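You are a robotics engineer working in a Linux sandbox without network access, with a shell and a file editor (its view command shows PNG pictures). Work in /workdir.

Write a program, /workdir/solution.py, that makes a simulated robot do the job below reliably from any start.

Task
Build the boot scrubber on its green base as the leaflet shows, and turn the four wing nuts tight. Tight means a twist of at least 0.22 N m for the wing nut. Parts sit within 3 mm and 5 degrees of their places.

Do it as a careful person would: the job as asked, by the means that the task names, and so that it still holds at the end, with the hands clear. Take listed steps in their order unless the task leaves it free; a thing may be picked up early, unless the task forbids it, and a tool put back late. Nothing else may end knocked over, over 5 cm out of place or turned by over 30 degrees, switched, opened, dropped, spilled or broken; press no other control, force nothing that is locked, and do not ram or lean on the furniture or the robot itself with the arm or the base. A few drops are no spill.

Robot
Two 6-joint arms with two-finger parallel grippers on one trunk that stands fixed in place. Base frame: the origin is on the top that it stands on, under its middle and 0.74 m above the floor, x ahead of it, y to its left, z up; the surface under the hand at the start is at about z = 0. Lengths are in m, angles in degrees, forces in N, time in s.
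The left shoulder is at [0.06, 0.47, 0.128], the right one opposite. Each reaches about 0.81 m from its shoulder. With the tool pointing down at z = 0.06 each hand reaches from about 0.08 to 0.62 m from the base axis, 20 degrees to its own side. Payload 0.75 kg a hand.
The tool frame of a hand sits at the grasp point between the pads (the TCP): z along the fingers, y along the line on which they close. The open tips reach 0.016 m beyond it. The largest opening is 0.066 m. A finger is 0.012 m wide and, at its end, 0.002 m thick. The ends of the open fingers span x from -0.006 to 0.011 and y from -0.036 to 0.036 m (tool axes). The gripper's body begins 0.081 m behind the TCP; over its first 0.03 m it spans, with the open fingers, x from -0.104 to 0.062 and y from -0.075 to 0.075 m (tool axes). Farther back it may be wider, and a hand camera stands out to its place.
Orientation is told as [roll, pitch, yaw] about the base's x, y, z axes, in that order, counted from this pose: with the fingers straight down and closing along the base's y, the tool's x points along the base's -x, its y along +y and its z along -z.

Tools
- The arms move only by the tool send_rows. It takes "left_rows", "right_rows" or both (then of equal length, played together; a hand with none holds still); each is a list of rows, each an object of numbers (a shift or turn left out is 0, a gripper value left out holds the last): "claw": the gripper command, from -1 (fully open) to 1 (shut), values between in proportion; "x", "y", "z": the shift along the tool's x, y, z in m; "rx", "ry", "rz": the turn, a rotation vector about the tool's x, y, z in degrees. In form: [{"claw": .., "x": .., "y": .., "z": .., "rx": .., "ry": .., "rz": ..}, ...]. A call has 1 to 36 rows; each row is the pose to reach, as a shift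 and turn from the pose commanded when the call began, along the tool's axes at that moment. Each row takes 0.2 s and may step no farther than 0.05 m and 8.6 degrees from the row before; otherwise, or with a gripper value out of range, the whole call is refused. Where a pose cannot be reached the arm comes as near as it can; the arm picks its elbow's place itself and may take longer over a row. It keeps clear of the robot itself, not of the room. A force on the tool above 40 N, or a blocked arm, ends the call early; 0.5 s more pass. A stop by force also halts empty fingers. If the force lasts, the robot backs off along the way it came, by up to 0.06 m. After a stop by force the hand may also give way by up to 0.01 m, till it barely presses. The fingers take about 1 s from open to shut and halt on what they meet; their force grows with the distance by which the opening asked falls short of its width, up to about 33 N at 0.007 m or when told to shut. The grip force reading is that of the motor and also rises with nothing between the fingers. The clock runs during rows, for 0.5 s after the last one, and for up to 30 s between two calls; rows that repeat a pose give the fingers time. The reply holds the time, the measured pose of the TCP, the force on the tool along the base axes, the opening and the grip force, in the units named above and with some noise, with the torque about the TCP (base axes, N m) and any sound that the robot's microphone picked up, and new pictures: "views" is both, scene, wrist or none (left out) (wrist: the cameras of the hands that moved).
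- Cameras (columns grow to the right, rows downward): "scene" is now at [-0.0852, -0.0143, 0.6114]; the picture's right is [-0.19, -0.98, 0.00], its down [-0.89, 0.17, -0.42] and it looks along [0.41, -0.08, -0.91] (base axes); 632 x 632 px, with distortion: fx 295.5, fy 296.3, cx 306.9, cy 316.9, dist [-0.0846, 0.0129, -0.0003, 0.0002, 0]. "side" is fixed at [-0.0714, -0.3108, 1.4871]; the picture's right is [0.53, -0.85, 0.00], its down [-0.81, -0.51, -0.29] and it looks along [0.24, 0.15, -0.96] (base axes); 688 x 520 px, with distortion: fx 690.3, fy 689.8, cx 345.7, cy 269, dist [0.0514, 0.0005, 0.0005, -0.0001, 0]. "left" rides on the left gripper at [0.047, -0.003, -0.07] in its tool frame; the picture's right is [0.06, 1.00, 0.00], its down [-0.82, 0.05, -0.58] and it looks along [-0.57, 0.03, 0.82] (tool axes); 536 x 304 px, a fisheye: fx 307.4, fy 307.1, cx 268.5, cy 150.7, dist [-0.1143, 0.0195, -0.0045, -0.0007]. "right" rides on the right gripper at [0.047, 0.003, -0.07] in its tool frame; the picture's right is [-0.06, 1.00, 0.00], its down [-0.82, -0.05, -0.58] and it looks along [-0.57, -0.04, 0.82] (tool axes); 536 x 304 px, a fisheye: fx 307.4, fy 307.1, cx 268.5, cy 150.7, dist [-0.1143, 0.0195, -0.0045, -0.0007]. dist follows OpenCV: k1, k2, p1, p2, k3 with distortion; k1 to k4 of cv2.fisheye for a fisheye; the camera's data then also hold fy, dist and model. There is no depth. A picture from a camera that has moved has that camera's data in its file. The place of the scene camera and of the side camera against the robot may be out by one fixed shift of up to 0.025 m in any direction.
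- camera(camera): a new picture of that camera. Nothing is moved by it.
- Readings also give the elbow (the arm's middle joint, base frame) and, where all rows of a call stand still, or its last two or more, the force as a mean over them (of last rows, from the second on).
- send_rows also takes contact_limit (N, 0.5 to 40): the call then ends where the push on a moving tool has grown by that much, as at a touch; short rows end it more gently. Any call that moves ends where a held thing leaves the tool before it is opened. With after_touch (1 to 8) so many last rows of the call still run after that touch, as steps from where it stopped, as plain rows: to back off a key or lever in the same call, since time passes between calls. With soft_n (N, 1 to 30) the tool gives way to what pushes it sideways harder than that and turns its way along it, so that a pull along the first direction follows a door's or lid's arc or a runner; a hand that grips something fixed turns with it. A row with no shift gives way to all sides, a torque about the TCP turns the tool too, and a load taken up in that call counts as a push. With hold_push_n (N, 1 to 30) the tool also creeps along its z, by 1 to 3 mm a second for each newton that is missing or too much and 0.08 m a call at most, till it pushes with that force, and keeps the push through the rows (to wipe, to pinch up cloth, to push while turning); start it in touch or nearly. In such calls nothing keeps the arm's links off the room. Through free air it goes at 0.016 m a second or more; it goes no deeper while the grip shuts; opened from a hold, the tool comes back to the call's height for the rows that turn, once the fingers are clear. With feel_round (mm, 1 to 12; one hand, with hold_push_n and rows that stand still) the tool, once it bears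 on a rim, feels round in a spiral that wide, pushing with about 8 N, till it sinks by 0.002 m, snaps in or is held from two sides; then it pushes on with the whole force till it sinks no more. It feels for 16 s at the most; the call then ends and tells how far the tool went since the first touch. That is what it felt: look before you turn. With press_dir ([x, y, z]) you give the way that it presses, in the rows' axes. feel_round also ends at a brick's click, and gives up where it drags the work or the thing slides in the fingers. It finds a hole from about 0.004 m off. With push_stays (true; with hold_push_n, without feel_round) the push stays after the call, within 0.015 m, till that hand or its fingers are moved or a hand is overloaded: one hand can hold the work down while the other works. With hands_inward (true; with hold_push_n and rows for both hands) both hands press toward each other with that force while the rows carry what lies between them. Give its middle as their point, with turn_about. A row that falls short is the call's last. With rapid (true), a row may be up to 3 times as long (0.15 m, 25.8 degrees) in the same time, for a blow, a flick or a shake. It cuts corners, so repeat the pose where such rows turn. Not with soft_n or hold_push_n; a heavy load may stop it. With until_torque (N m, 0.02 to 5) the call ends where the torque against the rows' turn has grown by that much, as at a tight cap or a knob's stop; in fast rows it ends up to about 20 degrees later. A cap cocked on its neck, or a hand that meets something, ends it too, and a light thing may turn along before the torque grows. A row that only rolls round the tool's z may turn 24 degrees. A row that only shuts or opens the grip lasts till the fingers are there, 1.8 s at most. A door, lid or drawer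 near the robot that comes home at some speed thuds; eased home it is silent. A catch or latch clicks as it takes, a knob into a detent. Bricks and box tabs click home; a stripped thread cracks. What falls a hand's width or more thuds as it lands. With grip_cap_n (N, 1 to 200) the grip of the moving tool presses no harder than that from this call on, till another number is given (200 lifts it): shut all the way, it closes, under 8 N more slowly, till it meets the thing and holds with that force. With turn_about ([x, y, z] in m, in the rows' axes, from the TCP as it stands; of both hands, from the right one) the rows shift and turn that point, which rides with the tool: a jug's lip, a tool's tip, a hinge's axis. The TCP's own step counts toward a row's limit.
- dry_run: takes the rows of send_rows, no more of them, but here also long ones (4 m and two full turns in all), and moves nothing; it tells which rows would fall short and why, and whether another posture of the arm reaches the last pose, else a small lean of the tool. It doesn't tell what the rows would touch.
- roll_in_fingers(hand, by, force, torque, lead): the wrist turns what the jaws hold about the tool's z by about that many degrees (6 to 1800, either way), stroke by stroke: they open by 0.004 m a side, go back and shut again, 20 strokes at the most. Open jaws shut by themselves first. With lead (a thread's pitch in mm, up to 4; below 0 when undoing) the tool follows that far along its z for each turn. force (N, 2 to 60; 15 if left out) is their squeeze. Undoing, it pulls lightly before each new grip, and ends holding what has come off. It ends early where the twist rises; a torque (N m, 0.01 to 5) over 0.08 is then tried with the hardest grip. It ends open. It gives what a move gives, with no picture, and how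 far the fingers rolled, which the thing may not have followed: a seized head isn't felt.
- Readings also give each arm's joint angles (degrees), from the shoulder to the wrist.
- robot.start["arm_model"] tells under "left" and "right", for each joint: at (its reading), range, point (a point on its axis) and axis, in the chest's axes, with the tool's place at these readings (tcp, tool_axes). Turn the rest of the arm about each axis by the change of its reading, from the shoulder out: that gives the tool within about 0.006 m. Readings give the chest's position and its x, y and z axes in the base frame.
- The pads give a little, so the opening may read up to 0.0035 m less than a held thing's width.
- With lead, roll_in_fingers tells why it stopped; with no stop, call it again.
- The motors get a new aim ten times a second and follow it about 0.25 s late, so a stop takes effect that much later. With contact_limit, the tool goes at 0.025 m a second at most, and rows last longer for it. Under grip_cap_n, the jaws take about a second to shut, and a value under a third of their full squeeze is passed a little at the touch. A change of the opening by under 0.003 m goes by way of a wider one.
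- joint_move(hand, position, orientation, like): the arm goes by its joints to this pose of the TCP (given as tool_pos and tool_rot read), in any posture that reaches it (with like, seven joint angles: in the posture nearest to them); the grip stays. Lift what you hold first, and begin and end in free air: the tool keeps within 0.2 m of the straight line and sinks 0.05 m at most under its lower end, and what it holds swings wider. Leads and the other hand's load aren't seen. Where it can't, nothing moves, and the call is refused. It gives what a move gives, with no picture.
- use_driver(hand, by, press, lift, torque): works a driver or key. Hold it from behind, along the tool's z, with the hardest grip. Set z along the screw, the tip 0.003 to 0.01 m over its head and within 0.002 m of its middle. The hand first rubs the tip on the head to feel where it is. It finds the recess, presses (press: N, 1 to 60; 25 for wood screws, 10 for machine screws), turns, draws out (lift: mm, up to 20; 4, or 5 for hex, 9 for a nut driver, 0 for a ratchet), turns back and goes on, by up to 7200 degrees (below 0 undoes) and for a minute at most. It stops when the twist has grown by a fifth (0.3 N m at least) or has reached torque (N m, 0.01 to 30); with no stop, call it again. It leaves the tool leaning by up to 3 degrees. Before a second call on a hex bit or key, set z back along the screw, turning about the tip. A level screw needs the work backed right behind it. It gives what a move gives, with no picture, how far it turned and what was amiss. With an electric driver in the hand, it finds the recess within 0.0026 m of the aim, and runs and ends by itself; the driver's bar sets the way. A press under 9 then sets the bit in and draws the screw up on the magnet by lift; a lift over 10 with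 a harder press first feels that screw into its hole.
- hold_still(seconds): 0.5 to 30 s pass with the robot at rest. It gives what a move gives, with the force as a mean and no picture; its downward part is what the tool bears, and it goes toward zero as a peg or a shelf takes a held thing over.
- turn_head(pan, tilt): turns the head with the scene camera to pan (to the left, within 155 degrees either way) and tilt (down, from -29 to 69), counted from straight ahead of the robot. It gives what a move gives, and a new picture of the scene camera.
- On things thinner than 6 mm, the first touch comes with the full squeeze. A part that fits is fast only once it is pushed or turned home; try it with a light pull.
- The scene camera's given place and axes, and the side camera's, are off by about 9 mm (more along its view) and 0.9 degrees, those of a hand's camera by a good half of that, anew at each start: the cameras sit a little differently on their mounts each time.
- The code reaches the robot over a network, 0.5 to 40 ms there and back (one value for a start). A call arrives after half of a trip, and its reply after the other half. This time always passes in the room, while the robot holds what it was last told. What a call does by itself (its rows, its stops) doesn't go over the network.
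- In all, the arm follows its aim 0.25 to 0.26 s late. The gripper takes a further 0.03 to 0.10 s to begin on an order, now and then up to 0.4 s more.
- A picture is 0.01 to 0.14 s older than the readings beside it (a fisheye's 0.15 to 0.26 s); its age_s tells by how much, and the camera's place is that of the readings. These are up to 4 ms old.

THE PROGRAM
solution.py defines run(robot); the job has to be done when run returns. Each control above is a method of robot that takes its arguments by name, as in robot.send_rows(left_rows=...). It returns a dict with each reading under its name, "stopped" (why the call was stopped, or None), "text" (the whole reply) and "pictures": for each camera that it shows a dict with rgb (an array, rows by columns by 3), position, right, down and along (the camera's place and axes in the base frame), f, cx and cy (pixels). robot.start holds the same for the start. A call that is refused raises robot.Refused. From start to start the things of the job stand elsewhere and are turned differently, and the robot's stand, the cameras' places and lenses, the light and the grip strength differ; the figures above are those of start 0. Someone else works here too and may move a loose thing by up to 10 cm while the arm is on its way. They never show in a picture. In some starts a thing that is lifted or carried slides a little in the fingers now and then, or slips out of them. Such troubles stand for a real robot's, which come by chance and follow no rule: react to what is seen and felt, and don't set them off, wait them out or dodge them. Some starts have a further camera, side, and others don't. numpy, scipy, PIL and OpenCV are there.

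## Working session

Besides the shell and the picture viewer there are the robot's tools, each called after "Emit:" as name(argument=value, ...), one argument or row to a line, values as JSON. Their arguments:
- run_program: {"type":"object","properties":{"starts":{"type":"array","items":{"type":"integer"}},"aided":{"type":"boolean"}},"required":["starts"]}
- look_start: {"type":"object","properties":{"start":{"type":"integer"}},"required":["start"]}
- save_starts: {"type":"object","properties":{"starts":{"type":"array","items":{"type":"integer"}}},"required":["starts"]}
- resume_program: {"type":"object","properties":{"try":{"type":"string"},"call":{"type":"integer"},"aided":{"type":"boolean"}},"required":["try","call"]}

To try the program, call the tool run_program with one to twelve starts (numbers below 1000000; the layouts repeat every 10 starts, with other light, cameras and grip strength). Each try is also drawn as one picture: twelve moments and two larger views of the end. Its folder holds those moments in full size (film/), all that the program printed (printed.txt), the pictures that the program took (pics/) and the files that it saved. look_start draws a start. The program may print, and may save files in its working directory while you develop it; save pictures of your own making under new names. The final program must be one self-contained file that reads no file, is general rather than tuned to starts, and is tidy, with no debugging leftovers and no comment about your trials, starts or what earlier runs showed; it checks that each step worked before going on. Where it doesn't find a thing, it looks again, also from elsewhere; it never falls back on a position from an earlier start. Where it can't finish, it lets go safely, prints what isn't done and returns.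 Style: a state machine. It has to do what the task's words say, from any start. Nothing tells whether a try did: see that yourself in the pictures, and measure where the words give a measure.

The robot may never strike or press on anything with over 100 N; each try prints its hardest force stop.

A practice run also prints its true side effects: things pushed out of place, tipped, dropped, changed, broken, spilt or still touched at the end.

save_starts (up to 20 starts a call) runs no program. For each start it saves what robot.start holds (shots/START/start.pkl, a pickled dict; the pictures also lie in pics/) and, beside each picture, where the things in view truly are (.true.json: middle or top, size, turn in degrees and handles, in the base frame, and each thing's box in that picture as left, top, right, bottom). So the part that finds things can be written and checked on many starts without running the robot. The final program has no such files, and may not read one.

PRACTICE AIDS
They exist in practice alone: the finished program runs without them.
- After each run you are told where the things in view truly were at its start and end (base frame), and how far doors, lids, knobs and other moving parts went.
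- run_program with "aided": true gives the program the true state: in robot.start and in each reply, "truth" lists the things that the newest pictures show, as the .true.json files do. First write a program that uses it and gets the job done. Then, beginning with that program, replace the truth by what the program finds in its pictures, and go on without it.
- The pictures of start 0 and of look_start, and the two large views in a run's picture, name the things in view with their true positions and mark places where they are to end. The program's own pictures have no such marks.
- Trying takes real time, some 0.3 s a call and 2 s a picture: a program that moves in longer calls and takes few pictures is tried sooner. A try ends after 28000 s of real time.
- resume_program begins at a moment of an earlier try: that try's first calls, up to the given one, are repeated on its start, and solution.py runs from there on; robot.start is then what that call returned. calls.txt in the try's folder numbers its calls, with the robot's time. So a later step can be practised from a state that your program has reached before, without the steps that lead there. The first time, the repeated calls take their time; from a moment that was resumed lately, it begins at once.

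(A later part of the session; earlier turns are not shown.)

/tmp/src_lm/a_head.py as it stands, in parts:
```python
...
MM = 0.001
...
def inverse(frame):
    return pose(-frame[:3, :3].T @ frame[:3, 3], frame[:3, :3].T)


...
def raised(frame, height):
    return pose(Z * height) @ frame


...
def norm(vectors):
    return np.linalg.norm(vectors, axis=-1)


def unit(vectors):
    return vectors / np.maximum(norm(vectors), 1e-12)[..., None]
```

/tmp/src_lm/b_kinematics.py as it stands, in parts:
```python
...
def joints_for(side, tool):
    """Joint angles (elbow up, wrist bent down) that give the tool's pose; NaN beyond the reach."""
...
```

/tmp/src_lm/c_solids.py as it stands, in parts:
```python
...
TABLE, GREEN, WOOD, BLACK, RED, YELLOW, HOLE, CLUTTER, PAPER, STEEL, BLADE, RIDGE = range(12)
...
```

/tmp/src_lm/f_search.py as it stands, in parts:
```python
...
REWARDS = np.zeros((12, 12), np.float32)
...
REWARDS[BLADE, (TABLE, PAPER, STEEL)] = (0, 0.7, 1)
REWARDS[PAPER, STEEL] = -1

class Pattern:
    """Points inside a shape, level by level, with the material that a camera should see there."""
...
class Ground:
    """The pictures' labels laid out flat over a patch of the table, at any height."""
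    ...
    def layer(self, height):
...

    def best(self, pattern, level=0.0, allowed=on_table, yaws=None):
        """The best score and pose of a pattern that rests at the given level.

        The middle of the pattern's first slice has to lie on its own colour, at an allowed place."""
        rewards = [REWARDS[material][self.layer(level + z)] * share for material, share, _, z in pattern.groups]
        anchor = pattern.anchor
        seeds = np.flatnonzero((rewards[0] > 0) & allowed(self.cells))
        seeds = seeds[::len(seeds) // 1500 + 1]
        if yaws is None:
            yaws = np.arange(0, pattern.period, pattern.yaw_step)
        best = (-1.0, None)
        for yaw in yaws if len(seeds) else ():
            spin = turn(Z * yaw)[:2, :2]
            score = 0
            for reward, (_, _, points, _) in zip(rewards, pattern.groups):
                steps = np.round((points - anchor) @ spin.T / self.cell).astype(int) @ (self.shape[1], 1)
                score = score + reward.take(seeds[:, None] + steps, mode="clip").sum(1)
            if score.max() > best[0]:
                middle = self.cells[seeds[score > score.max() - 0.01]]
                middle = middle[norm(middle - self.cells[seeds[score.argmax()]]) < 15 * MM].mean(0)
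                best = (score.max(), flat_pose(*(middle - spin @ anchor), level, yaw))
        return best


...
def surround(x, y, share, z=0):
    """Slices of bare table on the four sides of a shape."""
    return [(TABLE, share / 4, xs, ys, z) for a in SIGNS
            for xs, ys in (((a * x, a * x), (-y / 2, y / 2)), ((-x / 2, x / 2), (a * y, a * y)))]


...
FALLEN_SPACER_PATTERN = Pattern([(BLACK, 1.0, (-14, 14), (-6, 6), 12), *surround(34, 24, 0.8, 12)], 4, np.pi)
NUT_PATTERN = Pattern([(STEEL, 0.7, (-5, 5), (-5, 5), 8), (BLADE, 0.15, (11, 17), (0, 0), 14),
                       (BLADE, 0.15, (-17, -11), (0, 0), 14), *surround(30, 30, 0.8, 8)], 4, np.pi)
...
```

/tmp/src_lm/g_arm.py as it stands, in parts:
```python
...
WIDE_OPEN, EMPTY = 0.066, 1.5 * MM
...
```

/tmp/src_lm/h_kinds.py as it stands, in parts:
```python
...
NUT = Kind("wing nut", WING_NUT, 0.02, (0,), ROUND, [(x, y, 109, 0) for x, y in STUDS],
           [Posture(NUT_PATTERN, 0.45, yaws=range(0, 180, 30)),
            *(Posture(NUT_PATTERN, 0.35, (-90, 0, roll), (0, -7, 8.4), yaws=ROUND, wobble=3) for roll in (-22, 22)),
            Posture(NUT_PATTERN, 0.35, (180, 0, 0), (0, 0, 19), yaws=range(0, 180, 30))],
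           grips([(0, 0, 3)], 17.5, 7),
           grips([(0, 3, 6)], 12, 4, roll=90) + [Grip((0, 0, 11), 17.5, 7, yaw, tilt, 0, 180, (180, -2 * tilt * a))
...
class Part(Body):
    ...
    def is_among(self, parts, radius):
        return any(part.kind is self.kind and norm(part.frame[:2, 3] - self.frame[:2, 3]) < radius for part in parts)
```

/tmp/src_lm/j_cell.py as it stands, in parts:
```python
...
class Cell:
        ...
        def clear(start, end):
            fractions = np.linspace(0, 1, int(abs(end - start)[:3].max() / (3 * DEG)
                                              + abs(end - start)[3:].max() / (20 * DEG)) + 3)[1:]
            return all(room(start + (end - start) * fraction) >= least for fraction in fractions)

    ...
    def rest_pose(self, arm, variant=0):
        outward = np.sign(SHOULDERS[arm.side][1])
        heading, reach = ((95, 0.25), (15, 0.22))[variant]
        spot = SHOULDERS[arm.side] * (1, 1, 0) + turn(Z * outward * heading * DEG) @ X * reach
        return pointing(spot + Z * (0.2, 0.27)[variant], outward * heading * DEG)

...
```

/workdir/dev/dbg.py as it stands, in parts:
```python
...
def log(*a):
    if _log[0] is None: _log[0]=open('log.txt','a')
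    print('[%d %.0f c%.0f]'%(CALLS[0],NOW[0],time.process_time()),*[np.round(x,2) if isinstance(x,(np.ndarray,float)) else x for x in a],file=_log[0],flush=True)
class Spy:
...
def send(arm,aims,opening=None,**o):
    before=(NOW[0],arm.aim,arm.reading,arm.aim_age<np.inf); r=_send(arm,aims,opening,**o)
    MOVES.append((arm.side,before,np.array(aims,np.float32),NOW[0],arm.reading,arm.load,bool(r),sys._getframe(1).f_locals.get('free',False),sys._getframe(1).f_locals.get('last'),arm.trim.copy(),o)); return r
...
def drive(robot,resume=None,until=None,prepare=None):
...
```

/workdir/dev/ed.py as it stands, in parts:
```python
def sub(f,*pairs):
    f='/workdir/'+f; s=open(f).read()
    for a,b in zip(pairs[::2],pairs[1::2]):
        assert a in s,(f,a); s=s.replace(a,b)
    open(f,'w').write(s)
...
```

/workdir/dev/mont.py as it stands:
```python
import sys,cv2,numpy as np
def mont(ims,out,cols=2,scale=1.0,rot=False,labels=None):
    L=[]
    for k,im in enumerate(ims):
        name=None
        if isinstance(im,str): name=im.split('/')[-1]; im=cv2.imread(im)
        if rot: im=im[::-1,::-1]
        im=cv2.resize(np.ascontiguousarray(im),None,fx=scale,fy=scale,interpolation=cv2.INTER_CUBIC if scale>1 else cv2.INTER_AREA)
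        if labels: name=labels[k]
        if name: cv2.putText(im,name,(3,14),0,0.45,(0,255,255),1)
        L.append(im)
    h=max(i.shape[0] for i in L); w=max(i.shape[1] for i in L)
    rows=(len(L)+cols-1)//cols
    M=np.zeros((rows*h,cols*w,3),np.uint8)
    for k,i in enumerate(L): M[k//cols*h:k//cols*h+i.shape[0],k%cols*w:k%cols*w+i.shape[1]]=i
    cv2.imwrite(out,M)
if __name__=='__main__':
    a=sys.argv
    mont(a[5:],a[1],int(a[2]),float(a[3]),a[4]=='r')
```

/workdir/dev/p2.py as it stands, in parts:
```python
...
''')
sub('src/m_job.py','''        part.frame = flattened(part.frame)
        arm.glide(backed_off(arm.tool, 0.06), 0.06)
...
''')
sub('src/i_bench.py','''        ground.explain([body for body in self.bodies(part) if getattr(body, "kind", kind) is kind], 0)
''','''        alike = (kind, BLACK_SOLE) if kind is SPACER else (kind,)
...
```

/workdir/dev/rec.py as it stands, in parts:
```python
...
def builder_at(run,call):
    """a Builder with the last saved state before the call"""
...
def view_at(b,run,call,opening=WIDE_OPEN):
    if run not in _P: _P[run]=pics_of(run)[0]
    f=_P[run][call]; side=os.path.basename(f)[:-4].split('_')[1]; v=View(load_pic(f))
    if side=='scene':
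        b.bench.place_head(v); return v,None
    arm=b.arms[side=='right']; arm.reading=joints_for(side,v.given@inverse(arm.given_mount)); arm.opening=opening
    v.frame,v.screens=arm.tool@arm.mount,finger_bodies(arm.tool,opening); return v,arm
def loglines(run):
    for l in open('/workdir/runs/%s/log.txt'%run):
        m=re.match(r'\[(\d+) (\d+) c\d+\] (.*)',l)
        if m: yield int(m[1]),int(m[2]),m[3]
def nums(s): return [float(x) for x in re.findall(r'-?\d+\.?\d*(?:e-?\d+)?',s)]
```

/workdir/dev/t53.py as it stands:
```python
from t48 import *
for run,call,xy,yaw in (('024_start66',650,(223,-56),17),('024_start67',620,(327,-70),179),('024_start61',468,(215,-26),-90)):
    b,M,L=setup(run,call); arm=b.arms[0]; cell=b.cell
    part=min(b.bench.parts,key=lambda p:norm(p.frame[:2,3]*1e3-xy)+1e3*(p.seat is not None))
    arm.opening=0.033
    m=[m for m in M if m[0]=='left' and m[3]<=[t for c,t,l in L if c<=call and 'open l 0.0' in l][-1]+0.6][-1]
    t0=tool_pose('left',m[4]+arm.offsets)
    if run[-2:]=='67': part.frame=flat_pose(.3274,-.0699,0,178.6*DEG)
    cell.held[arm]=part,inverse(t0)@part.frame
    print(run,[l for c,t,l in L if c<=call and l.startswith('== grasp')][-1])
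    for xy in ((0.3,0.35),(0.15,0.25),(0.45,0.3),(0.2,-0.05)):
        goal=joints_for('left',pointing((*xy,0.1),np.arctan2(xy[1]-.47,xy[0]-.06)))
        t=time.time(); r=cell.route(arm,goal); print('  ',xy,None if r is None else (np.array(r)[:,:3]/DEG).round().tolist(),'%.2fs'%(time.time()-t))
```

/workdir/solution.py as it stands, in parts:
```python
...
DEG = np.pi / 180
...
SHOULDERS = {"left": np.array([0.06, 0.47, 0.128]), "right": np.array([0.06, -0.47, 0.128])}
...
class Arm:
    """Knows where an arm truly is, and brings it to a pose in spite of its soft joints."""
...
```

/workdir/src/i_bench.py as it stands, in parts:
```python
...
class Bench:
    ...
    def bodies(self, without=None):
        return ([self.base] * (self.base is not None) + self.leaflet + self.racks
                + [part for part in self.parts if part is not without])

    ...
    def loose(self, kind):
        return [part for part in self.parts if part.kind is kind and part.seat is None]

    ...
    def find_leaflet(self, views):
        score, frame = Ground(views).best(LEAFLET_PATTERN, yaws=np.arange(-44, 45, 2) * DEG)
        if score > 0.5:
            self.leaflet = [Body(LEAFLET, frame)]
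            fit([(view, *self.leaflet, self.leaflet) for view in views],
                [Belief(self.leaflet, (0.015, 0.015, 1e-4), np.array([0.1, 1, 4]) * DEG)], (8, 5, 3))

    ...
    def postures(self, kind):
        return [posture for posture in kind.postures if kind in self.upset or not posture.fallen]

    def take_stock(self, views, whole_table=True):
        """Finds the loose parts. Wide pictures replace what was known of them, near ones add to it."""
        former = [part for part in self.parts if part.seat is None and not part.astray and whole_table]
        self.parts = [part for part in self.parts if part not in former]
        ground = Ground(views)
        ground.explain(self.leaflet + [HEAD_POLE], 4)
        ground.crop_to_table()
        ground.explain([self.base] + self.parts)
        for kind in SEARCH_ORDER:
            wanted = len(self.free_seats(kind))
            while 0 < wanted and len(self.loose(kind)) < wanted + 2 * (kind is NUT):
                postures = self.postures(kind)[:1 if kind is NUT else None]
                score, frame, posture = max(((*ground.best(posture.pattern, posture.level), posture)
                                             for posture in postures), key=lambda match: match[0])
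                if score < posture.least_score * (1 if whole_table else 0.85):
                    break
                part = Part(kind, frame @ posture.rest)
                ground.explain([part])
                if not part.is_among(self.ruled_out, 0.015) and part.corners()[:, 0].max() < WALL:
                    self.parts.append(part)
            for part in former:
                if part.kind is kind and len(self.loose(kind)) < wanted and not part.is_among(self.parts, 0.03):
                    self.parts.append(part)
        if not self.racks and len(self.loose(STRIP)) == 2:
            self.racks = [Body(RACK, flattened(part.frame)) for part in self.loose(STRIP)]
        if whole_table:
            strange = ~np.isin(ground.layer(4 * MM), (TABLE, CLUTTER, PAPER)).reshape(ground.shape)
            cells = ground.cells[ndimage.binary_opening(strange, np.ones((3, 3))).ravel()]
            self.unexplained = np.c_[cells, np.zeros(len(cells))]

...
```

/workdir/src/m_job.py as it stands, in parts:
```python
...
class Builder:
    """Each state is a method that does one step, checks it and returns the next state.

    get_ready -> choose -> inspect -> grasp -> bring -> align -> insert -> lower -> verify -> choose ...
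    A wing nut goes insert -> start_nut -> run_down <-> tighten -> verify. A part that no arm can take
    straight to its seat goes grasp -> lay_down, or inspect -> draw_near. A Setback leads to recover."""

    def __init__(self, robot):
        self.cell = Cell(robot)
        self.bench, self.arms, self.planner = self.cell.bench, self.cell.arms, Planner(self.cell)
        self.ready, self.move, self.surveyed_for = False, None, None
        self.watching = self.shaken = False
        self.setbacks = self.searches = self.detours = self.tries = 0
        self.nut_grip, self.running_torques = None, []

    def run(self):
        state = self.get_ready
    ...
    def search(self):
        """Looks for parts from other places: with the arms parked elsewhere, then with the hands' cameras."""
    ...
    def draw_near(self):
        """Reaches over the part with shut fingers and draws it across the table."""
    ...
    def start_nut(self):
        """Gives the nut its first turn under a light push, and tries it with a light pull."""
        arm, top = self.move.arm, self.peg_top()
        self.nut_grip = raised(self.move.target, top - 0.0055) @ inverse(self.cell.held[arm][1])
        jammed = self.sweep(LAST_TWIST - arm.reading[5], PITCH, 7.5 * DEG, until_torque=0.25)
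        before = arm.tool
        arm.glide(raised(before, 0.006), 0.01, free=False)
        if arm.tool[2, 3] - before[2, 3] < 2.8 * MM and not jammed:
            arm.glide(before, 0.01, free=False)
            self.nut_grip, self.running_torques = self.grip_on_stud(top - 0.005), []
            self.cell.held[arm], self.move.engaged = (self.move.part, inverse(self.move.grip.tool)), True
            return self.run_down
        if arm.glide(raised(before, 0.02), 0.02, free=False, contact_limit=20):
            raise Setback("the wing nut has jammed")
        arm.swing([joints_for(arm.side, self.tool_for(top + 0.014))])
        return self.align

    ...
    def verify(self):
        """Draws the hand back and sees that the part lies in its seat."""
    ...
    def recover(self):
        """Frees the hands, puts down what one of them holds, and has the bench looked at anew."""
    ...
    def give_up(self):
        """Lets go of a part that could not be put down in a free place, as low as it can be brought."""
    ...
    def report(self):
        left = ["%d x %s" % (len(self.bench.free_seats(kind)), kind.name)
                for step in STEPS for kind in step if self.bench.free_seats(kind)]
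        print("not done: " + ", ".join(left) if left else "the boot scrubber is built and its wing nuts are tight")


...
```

```bash
cd /workdir/dev; cat t50.py; cat t51.py; for r in ../runs/02[24]_*; do echo -n "${r: -2}: "; grep ' stock ' $r/log.txt | head -8 | awk '{n=gsub(/win/,""); printf "%d ", n}'; echo; done
```

```text
# regression: first survey of each recorded run
from rec import *
for run in sorted(os.listdir('/workdir/runs')):
    if run[:3] not in sys.argv[1:] or not os.path.exists('/workdir/runs/%s/log.txt'%run): continue
    L=[(c,l) for c,t,l in loglines(run) if l.startswith('stock')]
    if not L: continue
    c=L[0][0]
    try:
        b=builder_at(run,c); B=b.bench; views=[view_at(b,run,k)[0] for k in (c-2,c-1,c)]
    except Exception as e: print(run,'skip',repr(e)); continue
    for v in views: v.screens=[x for a in b.arms for x in a.bodies(joints_for(a.side,b.cell.rest_pose(a)),WIDE_OPEN)]
    B.parts=[];B.racks=[]; B.find_leaflet(views); B.take_stock(views)
    T=json.load(open(glob.glob('/workdir/shots/%d/pics/*scene*.true.json'%(int(run.split('start')[1])%10))[0]))
    print(run,[len(B.loose(k)) for k in SEARCH_ORDER],' '.join('%s(%d,%d)'%(p.kind.name[:3],*p.frame[:2,3]*1e3) for p in B.parts if p.kind in (BLACK_SOLE,BAR)),flush=True)
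from rec import *
run='024_start63'; b=builder_at(run,1325); B=b.bench
print([(p.kind.name,p.frame[:3,3]) for p in B.loose(NUT)])
views=[view_at(b,run,c)[0] for c in (1328,1329,1330)]
for v in views: v.screens=[x for a in b.arms for x in a.bodies(joints_for(a.side,b.cell.rest_pose(a)),WIDE_OPEN)]
g=Ground(views); g.explain(B.leaflet+[HEAD_POLE],4); g.crop_to_table(); g.explain([B.base]+B.seated())
v=views[1]
cv2.imwrite('/workdir/v/a.jpg',np.hstack([cv2.resize(x[200:480,100:380],None,fx=2.3,fy=2.3,interpolation=cv2.INTER_NEAREST) for x in (v.rgb[...,::-1],PAL[v.labels],PAL[g.labels[1]])]))
for i in range(5):
    s,f=g.best(NUT_PATTERN)
    if f is None: break
    print(s,f[:3,3],yaw_of(f)/DEG); g.explain([Part(NUT,f)])
50: 5 4 5 5 5 4 4 5 
51: 4 4 4 4 4 4 4 4 
52: 6 4 4 6 4 4 4 4 
53: 2 3 3 3 3 3 3 3 
54: 6 6 6 6 6 4 6 4 
55: 6 6 4 4 4 4 
56: 6 4 6 4 4 4 4 4 
57: 6 6 4 5 5 5 5 5 
58: 4 5 4 4 4 5 4 4 
59: 4 4 4 4 4 4 4 
60: 3 3 3 3 3 3 3 3 
61: 4 4 6 4 4 4 
62: 6 6 4 6 4 6 4 6 
63: 3 3 3 4 4 4 4 4 
64: 6 6 6 6 6 6 4 4 
65: 6 6 6 6 4 4 4 4 
66: 6 6 6 4 4 4 4 4 
67: 6 6 6 5 5 5 5 4 
68: 4 4 5 4 6 4 6 6 
69: 4 4 6 4 4 4 4 4 
```

```bash
cd /workdir/dev; python3 - <<'E'
from ed import *
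sub('src/f_search.py','''    def best(self, pattern,''','''    def hides(self, point):
        """Whether the pictures cannot show what lies at the point."""
        return self.layer(8 * MM)[norm(self.cells - point[:2]).argmin()] == CLUTTER

    def best(self, pattern,''')
sub('src/i_bench.py','''                if part.kind is kind and len(self.loose(kind)) < wanted and not part.is_among(self.parts, 0.03):
                    self.parts.append(part)
''','''                if part.kind is kind and not part.is_among(self.parts, 0.03):
                    if len(self.loose(kind)) < wanted or (wanted and kind is NUT and ground.hides(part.frame[:3, 3])):
                        self.parts.append(part)
''')
E
cat > t59.py <<'E'
from rec import *
import lib
R0=REWARDS.copy()
ALT=Pattern([(RIDGE, 0.7, (-5, 5), (-5, 5), 8), (BLADE, 0.15, (11, 17), (0, 0), 14),(BLADE, 0.15, (-17, -11), (0, 0), 14), *surround(30, 30, 0.8, 8)], 4, np.pi)
lib.REWARDS[RIDGE,(STEEL,PAPER,GREEN,BLACK)]=(1,.5,.5,.4)
out=[]
for run in sorted(os.path.basename(d) for p in sys.argv[1:] for d in glob.glob('/workdir/runs/%s*'%p)):
    L=list(loglines(run))
    for i,(c,t,s) in enumerate(L):
        if s.startswith('== inspect'): head=s
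        if s.startswith('  pinpoint') and 'wing' in head:
            b=builder_at(run,c-1); v,_=view_at(b,run,c); p=np.array(nums(s)[:3])*MM
            r=[]
            for cell in (2*MM,4*MM):
              g=Ground([v],p,0.1,cell)
              r+=[g.best(P,0,lambda cells:norm(cells-p[:2])<0.03)[0] for P in (NUT_PATTERN,ALT)]
            el=np.degrees(np.arcsin(unit(v.eye-p)[2])); out.append(r+[el,'True' in s])
            if min(r)<0.45: print(run,c,'True' in s,np.round(r,2),round(el))
out=np.array(out); ok=out[:,-1]>0; print(ok.sum(),out[ok,:4].mean(0),out[ok,:4].min(0))
E
python3 t59.py 022 024
```

```text
022_start51 677 True [0.5  0.73 0.38 0.58] 48
022_start51 692 True [0.48 0.72 0.44 0.51] 63
022_start51 1013 True [0.51 0.56 0.3  0.45] 63
022_start52 801 True [0.64 0.81 0.41 0.66] 53
022_start52 1017 True [0.69 0.73 0.38 0.69] 49
022_start52 1162 False [-1. -1. -1. -1.] 63
022_start52 1164 False [-1. -1. -1. -1.] 50
022_start53 769 True [0.48 0.59 0.36 0.53] 60
022_start55 852 False [-1. -1. -1. -1.] 63
022_start55 854 False [-1. -1. -1. -1.] 51
022_start59 673 True [0.73 0.77 0.41 0.67] 51
022_start59 982 True [0.4  0.71 0.33 0.63] 50
022_start59 1000 True [0.57 0.89 0.45 0.57] 63
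024_start60 903 True [0.41 0.61 0.41 0.58] 48
024_start60 1169 True [0.64 0.91 0.38 0.61] 50
024_start63 885 True [0.41 0.83 0.39 0.82] 51
024_start63 1342 False [-1. -1. -1. -1.] 50
024_start63 1344 False [-1. -1. -1. -1.] 50
024_start63 1438 False [-1. -1. -1. -1.] 63
024_start63 1440 False [-1. -1. -1. -1.] 63
024_start63 1451 False [-1. -1. -1. -1.] 64
024_start63 1453 False [-1. -1. -1. -1.] 50
024_start63 1552 False [-1. -1. -1. -1.] 63
024_start63 1554 False [-1. -1. -1. -1.] 64
024_start63 1658 False [-1. -1. -1. -1.] 50
024_start63 1661 False [-1. -1. -1. -1.] 64
024_start63 1744 False [-1. -1. -1. -1.] 51
024_start63 1746 False [-1. -1. -1. -1.] 77
024_start63 1756 False [-1. -1. -1. -1.] 50
024_start63 1758 False [-1. -1. -1. -1.] 77
024_start69 1182 True [0.38 0.66 0.38 0.54] 48
57 [0.573 0.786 0.513 0.694] [0.383 0.555 0.303 0.446]
```

```bash
cd /workdir/dev; cat > t60.py <<'E'
from rec import *
import lib
ALT=Pattern([(RIDGE, 0.7, (-5, 5), (-5, 5), 8), (BLADE, 0.15, (11, 17), (0, 0), 14),(BLADE, 0.15, (-17, -11), (0, 0), 14), *surround(30, 30, 0.8, 8)], 4, np.pi)
lib.REWARDS[RIDGE,(STEEL,PAPER,GREEN,BLACK)]=(1,.5,.5,.4)
_best=Ground.best; REC=[]
def best(g,pattern,*a,**k):
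    r=_best(g,pattern,*a,**k)
    if pattern in (ALT,NUT_PATTERN) and r[1] is not None: REC.append(r)
    return r
Ground.best=best
for run in sorted(os.listdir('/workdir/runs')):
    if run[:3] not in sys.argv[1:] or not os.path.exists('/workdir/runs/%s/log.txt'%run): continue
    L=[(c,l) for c,t,l in loglines(run) if l.startswith('stock')]
    c=L[0][0]; b=builder_at(run,c); B=b.bench; views=[view_at(b,run,k)[0] for k in (c-2,c-1,c)]
    for v in views: v.screens=[x for a in b.arms for x in a.bodies(joints_for(a.side,b.cell.rest_pose(a)),WIDE_OPEN)]
    T=[t for f in glob.glob('/workdir/shots/%d/pics/*.true.json'%(int(run.split('start')[1])%10)) for t in (lambda j:j if isinstance(j,list) else j.get('things',[]))(json.load(open(f))) if 'nut' in t['name']]
    N=np.array([t['centre'][:2] for t in T]); B.find_leaflet(views); s=run[-2:]
    for P in (NUT_PATTERN,ALT):
        NUT.postures[0].pattern=P; NUT.postures[0].least_score=0.35; B.parts=[];B.racks=[]; REC.clear(); B.take_stock(views)
        s+=' | '+' '.join('%.2f%s'%(sc,'' if norm(N-f[:2,3]).min()<0.03 else 'g') for sc,f in REC)
    print(s,flush=True)
E
(python3 t60.py 022 > /tmp/a.txt 2>&1 &  python3 t60.py 024 > /tmp/b.txt 2>&1; wait); cat /tmp/a.txt /tmp/b.txt | cut -c1-200
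```

```text
50 | 0.92g 0.70 0.63g 0.53g 0.56g 0.31g | 0.92g 0.79 0.63g 0.53g 0.56g 0.31g
51 | 0.77 0.73g 0.72g 0.69 | 0.79g 0.77 0.76g 0.70
52 | 0.91 0.90g 0.87g 0.82 0.79g 0.81g | 0.91 0.90g 0.87g 0.82 0.79g 0.81g
53 | 0.80 0.56 0.35g | 0.86 0.59 0.45g 0.15g
54 | 0.88 0.88g 0.93g 0.85g 0.85 0.84g | 0.88 0.88g 0.93g 0.85g 0.85 0.84g
55 | 0.83g 0.82g 0.80 0.77g 0.73g 0.77g | 0.83g 0.82g 0.82g 0.80 0.73g 0.77g
56 | 0.78 0.77 0.74g 0.73g 0.71g 0.71g | 0.80 0.78 0.74g 0.73g 0.71g 0.71g
57 | 0.85g 0.79g 0.75 0.75g 0.78g 0.75g | 0.85g 0.79g 0.78 0.75g 0.78g 0.75g
58 | 0.85g 0.77 0.77g 0.75 0.27g | 0.85g 0.77 0.77g 0.75 0.27g
59 | 0.80 0.80 0.59g 0.56g | 0.83 0.80 0.59g 0.56g
60 | 0.85g 0.72g 0.66 0.45g 0.28g | 0.85g 0.74 0.72g 0.45g 0.30g
61 | 0.84 0.77 0.76g 0.69g | 0.84 0.79g 0.77 0.75g
62 | 0.85g 0.77g 0.77 0.77g 0.83g 0.76g | 0.85g 0.77g 0.77 0.77g 0.83g 0.76g
63 | 0.85 0.83 0.66g 0.45g | 0.86 0.85 0.66g 0.45g
64 | 0.85g 0.78 0.77g 0.73g 0.73g 0.73g | 0.85g 0.85 0.77g 0.75 0.73g 0.73g
65 | 0.83g 0.77 0.69g 0.69g 0.69g 0.69g | 0.83g 0.77 0.75g 0.72g 0.69g 0.69g
66 | 0.85 0.84 0.75g 0.67g 0.59g 0.54g | 0.85 0.84 0.75g 0.67g 0.64g 0.59g
67 | 0.93g 0.79g 0.79g 0.79 0.76g 0.74g | 0.93g 0.80 0.79g 0.79g 0.76g 0.74g
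68 | 0.85g 0.80 0.72 0.69g 0.41g 0.30g | 0.86 0.85g 0.79g 0.72 0.41g 0.30g
69 | 0.89 0.84g 0.76 0.56g -0.27 | 0.89 0.84g 0.80 0.56g
```

```bash
cd /workdir/dev; python3 - <<'E'
from ed import *
sub('src/f_search.py','REWARDS[PAPER, STEEL] = -1','REWARDS[RIDGE, (STEEL, PAPER, GREEN, BLACK)] = (1, 0.5, 0.5, 0.4)\nREWARDS[PAPER, STEEL] = -1',
'NUT_PATTERN = Pattern([(STEEL, 0.7,','NUT_PATTERN = Pattern([(RIDGE, 0.7,')
sub('src/m_job.py','''        self.nut_grip = raised(self.move.target, top - 0.0055) @ inverse(self.cell.held[arm][1])
''','''        depth = (4 + 1.5 * min(self.tries, 3)) * MM
        self.nut_grip = raised(self.move.target, top - depth) @ inverse(self.cell.held[arm][1])
''','''    A wing nut goes insert -> start_nut -> run_down <-> tighten -> verify. A part that no arm can take
    straight to its seat goes grasp -> lay_down, or inspect -> draw_near. A Setback leads to recover."""
''','''    A wing nut goes insert -> start_nut -> run_down <-> tighten -> verify.
    A part that no arm can take straight to its seat goes grasp -> lay_down, or inspect -> draw_near.
    With no part in sight, choose -> search. A Setback leads to recover -> review, and from there by
    look_at_seat back into the step or to choose; after too many, to give_up. All ends in finish -> report."""
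''',' -> lower -> verify -> choose ...',' -> lower -> verify -> count_in -> choose')
E
cat e10.py e12.py mk.py; python3 t40.py 024_start63 2955 2966; sed -n 1268,1276p ../runs/024_start63/calls.txt
```

```text
from dbg import *
RESUME=None
def run(robot): drive(robot,RESUME)
from dbg import *
RESUME='/workdir/runs/022_start58/state_121.pkl'
def prepare(b):
    p=min(b.bench.loose(BLACK_SOLE),key=lambda p:norm(p.frame[:3,3]-b.bench.base.frame[:3,3])); p.astray=True
    b.move=Move(b.arms[1],p,p.kind.grips[0],p.frame); b.shaken=True
def run(robot): drive(robot,RESUME,lambda b,name:not b.bench.free_seats(BLACK_SOLE),prepare)
"""mk.py exp.py: builds a stand-alone solution.py from src + dev helpers + the experiment"""
import sys,re,glob
src=''.join(open(f).read() for f in sorted(glob.glob('/workdir/src/[a-z]_*.py')))
extra='''
import pickle,time,os,sys
np.set_printoptions(precision=3,suppress=True,linewidth=170)
R0=np.diag([-1.,1,-1])
def tool(r,side): return pose(r[side+'_tool_pos'],Rotation.from_euler('xyz',r[side+'_tool_rot'],degrees=True).as_matrix()@R0)
'''
for f in sys.argv[1:]:
    t=open(f).read().split("if __name__==")[0]
    extra+=re.sub(r'^from (lib|dbg|kin|t\d+|e\d+) import \*\n','',t,flags=re.M)
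open('/workdir/solution.py','w').write(src+(extra if sys.argv[1:] else ''))
l 2955-2957 5 aim [ -51.7   37.5   45.3   -2.8   94.9 -145.4] read [ -52.    39.6   45.9   -2.7   94.9 -145.6] tcp aim-read [ 2.2  0.8 22.7]  {'contact_limit': 15}
l 2957-2960 9 aim [ -51.7   37.3   47.    -2.5   93.3 -145.3] read [ -52.    39.3   46.9   -2.6   93.7 -145.5] tcp aim-read [ 2.6  1.5 18.4]  {}
l 2960-2961 36 aim [-52.3  37.   47.4  -3.4  92.9 120.5] read [ -52.1   38.1   46.7   -3.    93.3 -145. ] tcp aim-read [-3.9 -1.3  6.9] STOP {'until_torque': 0.25}
l 2961-2963 7 aim [ -52.1   37.8   44.    -3.    94.8 -145.1] read [ -52.    38.8   45.4   -3.2   94.2 -145.1] tcp aim-read [ 1.2 -0.9 16.6]  {}
l 2963-2965 10 aim [ -52.1   38.5   40.1   -2.9   98.  -144.9] read [ -52.    39.4   41.6   -2.9   97.5 -145.1] tcp aim-read [ 0.2 -1.4 16.3]  {'contact_limit': 20}
l 2966-2967 3 aim [ -51.7   37.5   42.4   -2.7   97.2 -145.7] read [ -52.    39.5   42.6   -2.6   97.1 -145.3] tcp aim-read [ 1.3  2.7 19.7]  {}
1268 2957.2 s send_rows
1269 2959.5 s send_rows
1270 2959.5 s camera
1271 2959.5 s camera
1272 2960.7 s send_rows
1273 2962.6 s send_rows
1274 2965.1 s send_rows
1275 2965.8 s joint_move
1276 2966.9 s send_rows
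```

```bash
cd /workdir/dev; cat > e14.py <<'E'
from dbg import *
def show(robot,tag):
    T={}
    for cam in ('right','left','scene'):
        r=robot.camera(camera=cam)
        for t in r.get('truth',[]): T[t['name']+str(np.round(t['centre'],2))]=t
        cv2.imwrite('x_%s_%s.png'%(tag,cam),np.asarray(r['pictures'][cam]['rgb'])[...,::-1])
    for t in T.values():
        if any(k in t['name'] for k in('nut','base','strip')): log(tag,t['name'],np.array(t['centre'])*1e3,t.get('yaw'),{k:v for k,v in t.items() if k not in('name','centre','yaw','box','size')})
def run(robot):
    if robot.start.get('time_s',1e9)<1: return drive(robot)
    r=dict(robot.hold_still(seconds=0.5)); r['pictures']={s:robot.camera(camera=s)['pictures'][s] for s in SHOULDERS}
    robot=Spy(robot); robot.start=r; arm=Arm(robot,'left')
    M=pickle.load(open('/workdir/runs/024_start63/moves.pkl','rb'))
    m=[m for m in M if m[0]=='left' and 2959<m[1][0]<2960.5][0]
    arm.aim=m[1][1]; aims=list(m[2].astype(float)); show(robot,'a')
    for i in range(4):
        s=arm.send(aims[i:i+1]); log('row',i,s,arm.reading/DEG,arm.reply['left_wrist_force'],arm.reply['left_wrist_torque'],arm.opening); show(robot,'r%d'%i)
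        if s: break
E
python3 mk.py dbg.py e14.py; python3 -c "import ast;ast.parse(open('/workdir/solution.py').read())"; python3 t53.py | head -3
```

```text
024_start66 == grasp left side brush seat 1 tilt 0 at [223. -56.  -2.] 17 to [314. 259.]
   (0.3, 0.35) [[-80.0, 32.0, 44.0], [-80.0, 20.0, 65.0], [-27.0, -17.0, 110.0], [-27.0, -11.0, 128.0]] 0.13s
   (0.15, 0.25) [[-80.0, 31.0, 46.0], [-68.0, -23.0, 115.0], [-68.0, -17.0, 133.0]] 0.11s
```

Emit:
resume_program(
  try="024_start63",
  call=1271,
  aided=true,
)

```text
start 63: the program ran to its end; ended at 2964 s after 22 calls; force stops 0; side effects: bs nut3 is still touched; picture: runs/025_start63/film.png
truly, at the start (base frame, m): black sole brush middle [0.261, 0.346, 0.023], turned -88.0 degrees; red sole brush middle [0.553, 0.172, 0.023], turned 53.0 degrees; red sole brush middle [0.284, 0.593, 0.023], turned 51.0 degrees; black sole brush middle [0.268, 0.452, 0.023], turned -72.0 degrees; scraper bar middle [0.427, 0.481, 0.016], turned -93.0 degrees; yellow side brush middle [0.333, -0.06, 0.02], turned -90.0 degrees; cover strip middle [0.184, -0.235, 0.018], turned -79.0 degrees; scraper bar middle [0.572, 0.393, 0.016], turned -128.0 degrees; yellow side brush middle [0.31, -0.15, 0.02], turned -87.0 degrees; cover strip middle [0.196, -0.292, 0.018], turned -79.0 degrees; spacer tube middle [0.506, 0.023, 0.018], turned -90.0 degrees; spacer tube middle [0.513, -0.163, 0.018], turned -108.0 degrees; spacer tube middle [0.368, -0.269, 0.018], turned 147.0 degrees; spacer tube middle [0.385, -0.337, 0.018], turned 119.0 degrees; wing nut middle [0.505, -0.069, 0.01], turned 110.0 degrees; wing nut middle [0.382, -0.215, 0.01], turned 0.0 degrees
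truly, at the end (base frame, m): black sole brush middle [0.312, 0.221, 0.032], turned -89.0 degrees; red sole brush middle [0.314, 0.128, 0.032], turned 91.0 degrees; red sole brush middle [0.313, 0.174, 0.032], turned 91.0 degrees; black sole brush middle [0.314, 0.082, 0.032], turned -90.0 degrees; scraper bar middle [0.245, 0.15, 0.041], turned -89.0 degrees; yellow side brush middle [0.315, 0.054, 0.084], turned 91.0 degrees; cover strip middle [0.312, 0.263, 0.108], turned 91.0 degrees; scraper bar middle [0.381, 0.153, 0.041], turned 91.0 degrees; yellow side brush middle [0.312, 0.248, 0.084], turned -89.0 degrees; cover strip middle [0.315, 0.039, 0.108], turned -89.0 degrees; spacer tube middle [0.379, 0.264, 0.047], turned -59.0 degrees; spacer tube middle [0.244, 0.262, 0.047], turned 0.0 degrees; spacer tube middle [0.246, 0.038, 0.047], turned 173.0 degrees; spacer tube middle [0.383, 0.041, 0.047], turned -127.0 degrees; wing nut middle [0.38, 0.264, 0.122], turned -94.0 degrees; wing nut middle [0.244, 0.262, 0.122], turned -115.0 degrees
```

```bash
cd /workdir; cut -c1-220 runs/025_start63/log.txt | head -60
```

```text
[3 0 c3] a cover strip [312. 263. 108.] 91.0 {'tilt': 0, 'foot_top_z': [0.104, 0.112]}
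[3 0 c3] a cover strip [315.  39. 108.] -89.0 {'tilt': 0, 'foot_top_z': [0.104, 0.112]}
[3 0 c3] a wing nut [380. 264. 122.] -94.0 {'tilt': 0, 'foot_top_z': [0.112, 0.131]}
[3 0 c3] a wing nut [244. 262. 122.] -115.0 {'tilt': 0, 'foot_top_z': [0.112, 0.131]}
[4 2961 c3] row 0 None [ -51.96   39.04   47.31   -2.58   92.85 -138.48] [5.1, -8.7, 1.5] [0.04, 0.04, 0.06] 0.02
[7 2961 c3] r0 cover strip [312. 263. 108.] 91.0 {'tilt': 0, 'foot_top_z': [0.104, 0.112]}
[7 2961 c3] r0 cover strip [315.  39. 108.] -89.0 {'tilt': 0, 'foot_top_z': [0.104, 0.112]}
[7 2961 c3] r0 wing nut [380. 264. 122.] -94.0 {'tilt': 0, 'foot_top_z': [0.112, 0.131]}
[7 2961 c3] r0 wing nut [244. 262. 122.] -115.0 {'tilt': 0, 'foot_top_z': [0.112, 0.131]}
[8 2962 c3] row 1 None [ -51.94   39.04   47.31   -2.6    92.98 -130.96] [1.7, -2.8, -0.6] [0.01, -0.05, 0.07] 0.02
[11 2962 c3] r1 cover strip [312. 263. 108.] 91.0 {'tilt': 0, 'foot_top_z': [0.104, 0.112]}
[11 2962 c3] r1 cover strip [315.  39. 108.] -89.0 {'tilt': 0, 'foot_top_z': [0.104, 0.112]}
[11 2962 c3] r1 wing nut [380. 264. 122.] -94.0 {'tilt': 0, 'foot_top_z': [0.112, 0.131]}
[11 2962 c3] r1 wing nut [244. 262. 122.] -115.0 {'tilt': 0, 'foot_top_z': [0.112, 0.131]}
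[12 2963 c3] row 2 None [ -51.96   39.     47.38   -2.56   92.78 -123.58] [3.9, -4.5, 0.4] [0.03, -0.04, 0.09] 0.02
[15 2963 c3] r2 cover strip [312. 263. 108.] 91.0 {'tilt': 0, 'foot_top_z': [0.104, 0.112]}
[15 2963 c3] r2 cover strip [315.  39. 108.] -89.0 {'tilt': 0, 'foot_top_z': [0.104, 0.112]}
[15 2963 c3] r2 wing nut [380. 264. 122.] -94.0 {'tilt': 0, 'foot_top_z': [0.112, 0.131]}
[15 2963 c3] r2 wing nut [244. 262. 122.] -115.0 {'tilt': 0, 'foot_top_z': [0.112, 0.131]}
[16 2964 c3] row 3 None [ -51.94   38.98   47.07   -2.69   93.3  -116.2 ] [-4.0, 4.5, -2.4] [-0.03, -0.03, 0.08] 0.02
[19 2964 c3] r3 cover strip [312. 263. 108.] 91.0 {'tilt': 0, 'foot_top_z': [0.104, 0.112]}
[19 2964 c3] r3 cover strip [315.  39. 108.] -89.0 {'tilt': 0, 'foot_top_z': [0.104, 0.112]}
[19 2964 c3] r3 wing nut [380. 264. 122.] -94.0 {'tilt': 0, 'foot_top_z': [0.112, 0.131]}
[19 2964 c3] r3 wing nut [244. 262. 122.] -115.0 {'tilt': 0, 'foot_top_z': [0.112, 0.131]}
```

```bash
cd /workdir; ls; ls dev | head -100; wc -l src/*.py; cat dev/mk.py; cat dev/e10.py; cat dev/e14.py
```

```text
dev
pics
runs
shots
solution.py
src
src_020
src_022
src_024
start0
v
ba.py
base4.pkl
base4b.pkl
dbg.py
e1.py
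e10.py
e11.py
e12.py
e13.py
e14.py
e2.py
e3.py
e4.py
e5.py
e6.py
e7.py
e8.py
e9.py
ed.py
exp_head.py
geo.py
kin.py
lg.sh
lib.py
mk.py
mont.py
nutcases.pkl
p1.py
p2.py
rec.py
t1.py
t10.py
t11.py
t12.py
t13.py
t14.py
t15.py
t16.py
t17.py
t18.py
t19.py
t2.py
t20.py
t21.py
t22.py
t23.py
t24.py
t25.py
t26.py
t27.py
t28.py
t29.py
t3.py
t30.py
t31.py
t32.py
t33.py
t34.py
t35.py
t36.py
t37.py
t4.py
t40.py
t41.py
t42.py
t43.py
t44.py
t45.py
t46.py
t47.py
t48.py
t49.py
t5.py
t50.py
t51.py
t52.py
t53.py
t54.py
t55.py
t56.py
t57.py
t58.py
t59.py
t6.py
t60.py
t7.py
t8.py
t9.py
    84 src/a_head.py
    51 src/b_kinematics.py
   121 src/c_solids.py
   298 src/d_vision.py
    65 src/e_parts.py
   209 src/f_search.py
   195 src/g_arm.py
   133 src/h_kinds.py
   215 src/i_bench.py
   345 src/j_cell.py
   167 src/k_plan.py
   608 src/m_job.py
  2491 total
"""mk.py exp.py: builds a stand-alone solution.py from src + dev helpers + the experiment"""
import sys,re,glob
src=''.join(open(f).read() for f in sorted(glob.glob('/workdir/src/[a-z]_*.py')))
extra='''
import pickle,time,os,sys
np.set_printoptions(precision=3,suppress=True,linewidth=170)
R0=np.diag([-1.,1,-1])
def tool(r,side): return pose(r[side+'_tool_pos'],Rotation.from_euler('xyz',r[side+'_tool_rot'],degrees=True).as_matrix()@R0)
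'''
for f in sys.argv[1:]:
    t=open(f).read().split("if __name__==")[0]
    extra+=re.sub(r'^from (lib|dbg|kin|t\d+|e\d+) import \*\n','',t,flags=re.M)
open('/workdir/solution.py','w').write(src+(extra if sys.argv[1:] else ''))
from dbg import *
RESUME=None
def run(robot): drive(robot,RESUME)
from dbg import *
def show(robot,tag):
    T={}
    for cam in ('right','left','scene'):
        r=robot.camera(camera=cam)
        for t in r.get('truth',[]): T[t['name']+str(np.round(t['centre'],2))]=t
        cv2.imwrite('x_%s_%s.png'%(tag,cam),np.asarray(r['pictures'][cam]['rgb'])[...,::-1])
    for t in T.values():
        if any(k in t['name'] for k in('nut','base','strip')): log(tag,t['name'],np.array(t['centre'])*1e3,t.get('yaw'),{k:v for k,v in t.items() if k not in('name','centre','yaw','box','size')})
def run(robot):
    if robot.start.get('time_s',1e9)<1: return drive(robot)
    r=dict(robot.hold_still(seconds=0.5)); r['pictures']={s:robot.camera(camera=s)['pictures'][s] for s in SHOULDERS}
    robot=Spy(robot); robot.start=r; arm=Arm(robot,'left')
    M=pickle.load(open('/workdir/runs/024_start63/moves.pkl','rb'))
    m=[m for m in M if m[0]=='left' and 2959<m[1][0]<2960.5][0]
    arm.aim=m[1][1]; aims=list(m[2].astype(float)); show(robot,'a')
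    for i in range(4):
        s=arm.send(aims[i:i+1]); log('row',i,s,arm.reading/DEG,arm.reply['left_wrist_force'],arm.reply['left_wrist_torque'],arm.opening); show(robot,'r%d'%i)
        if s: break
```

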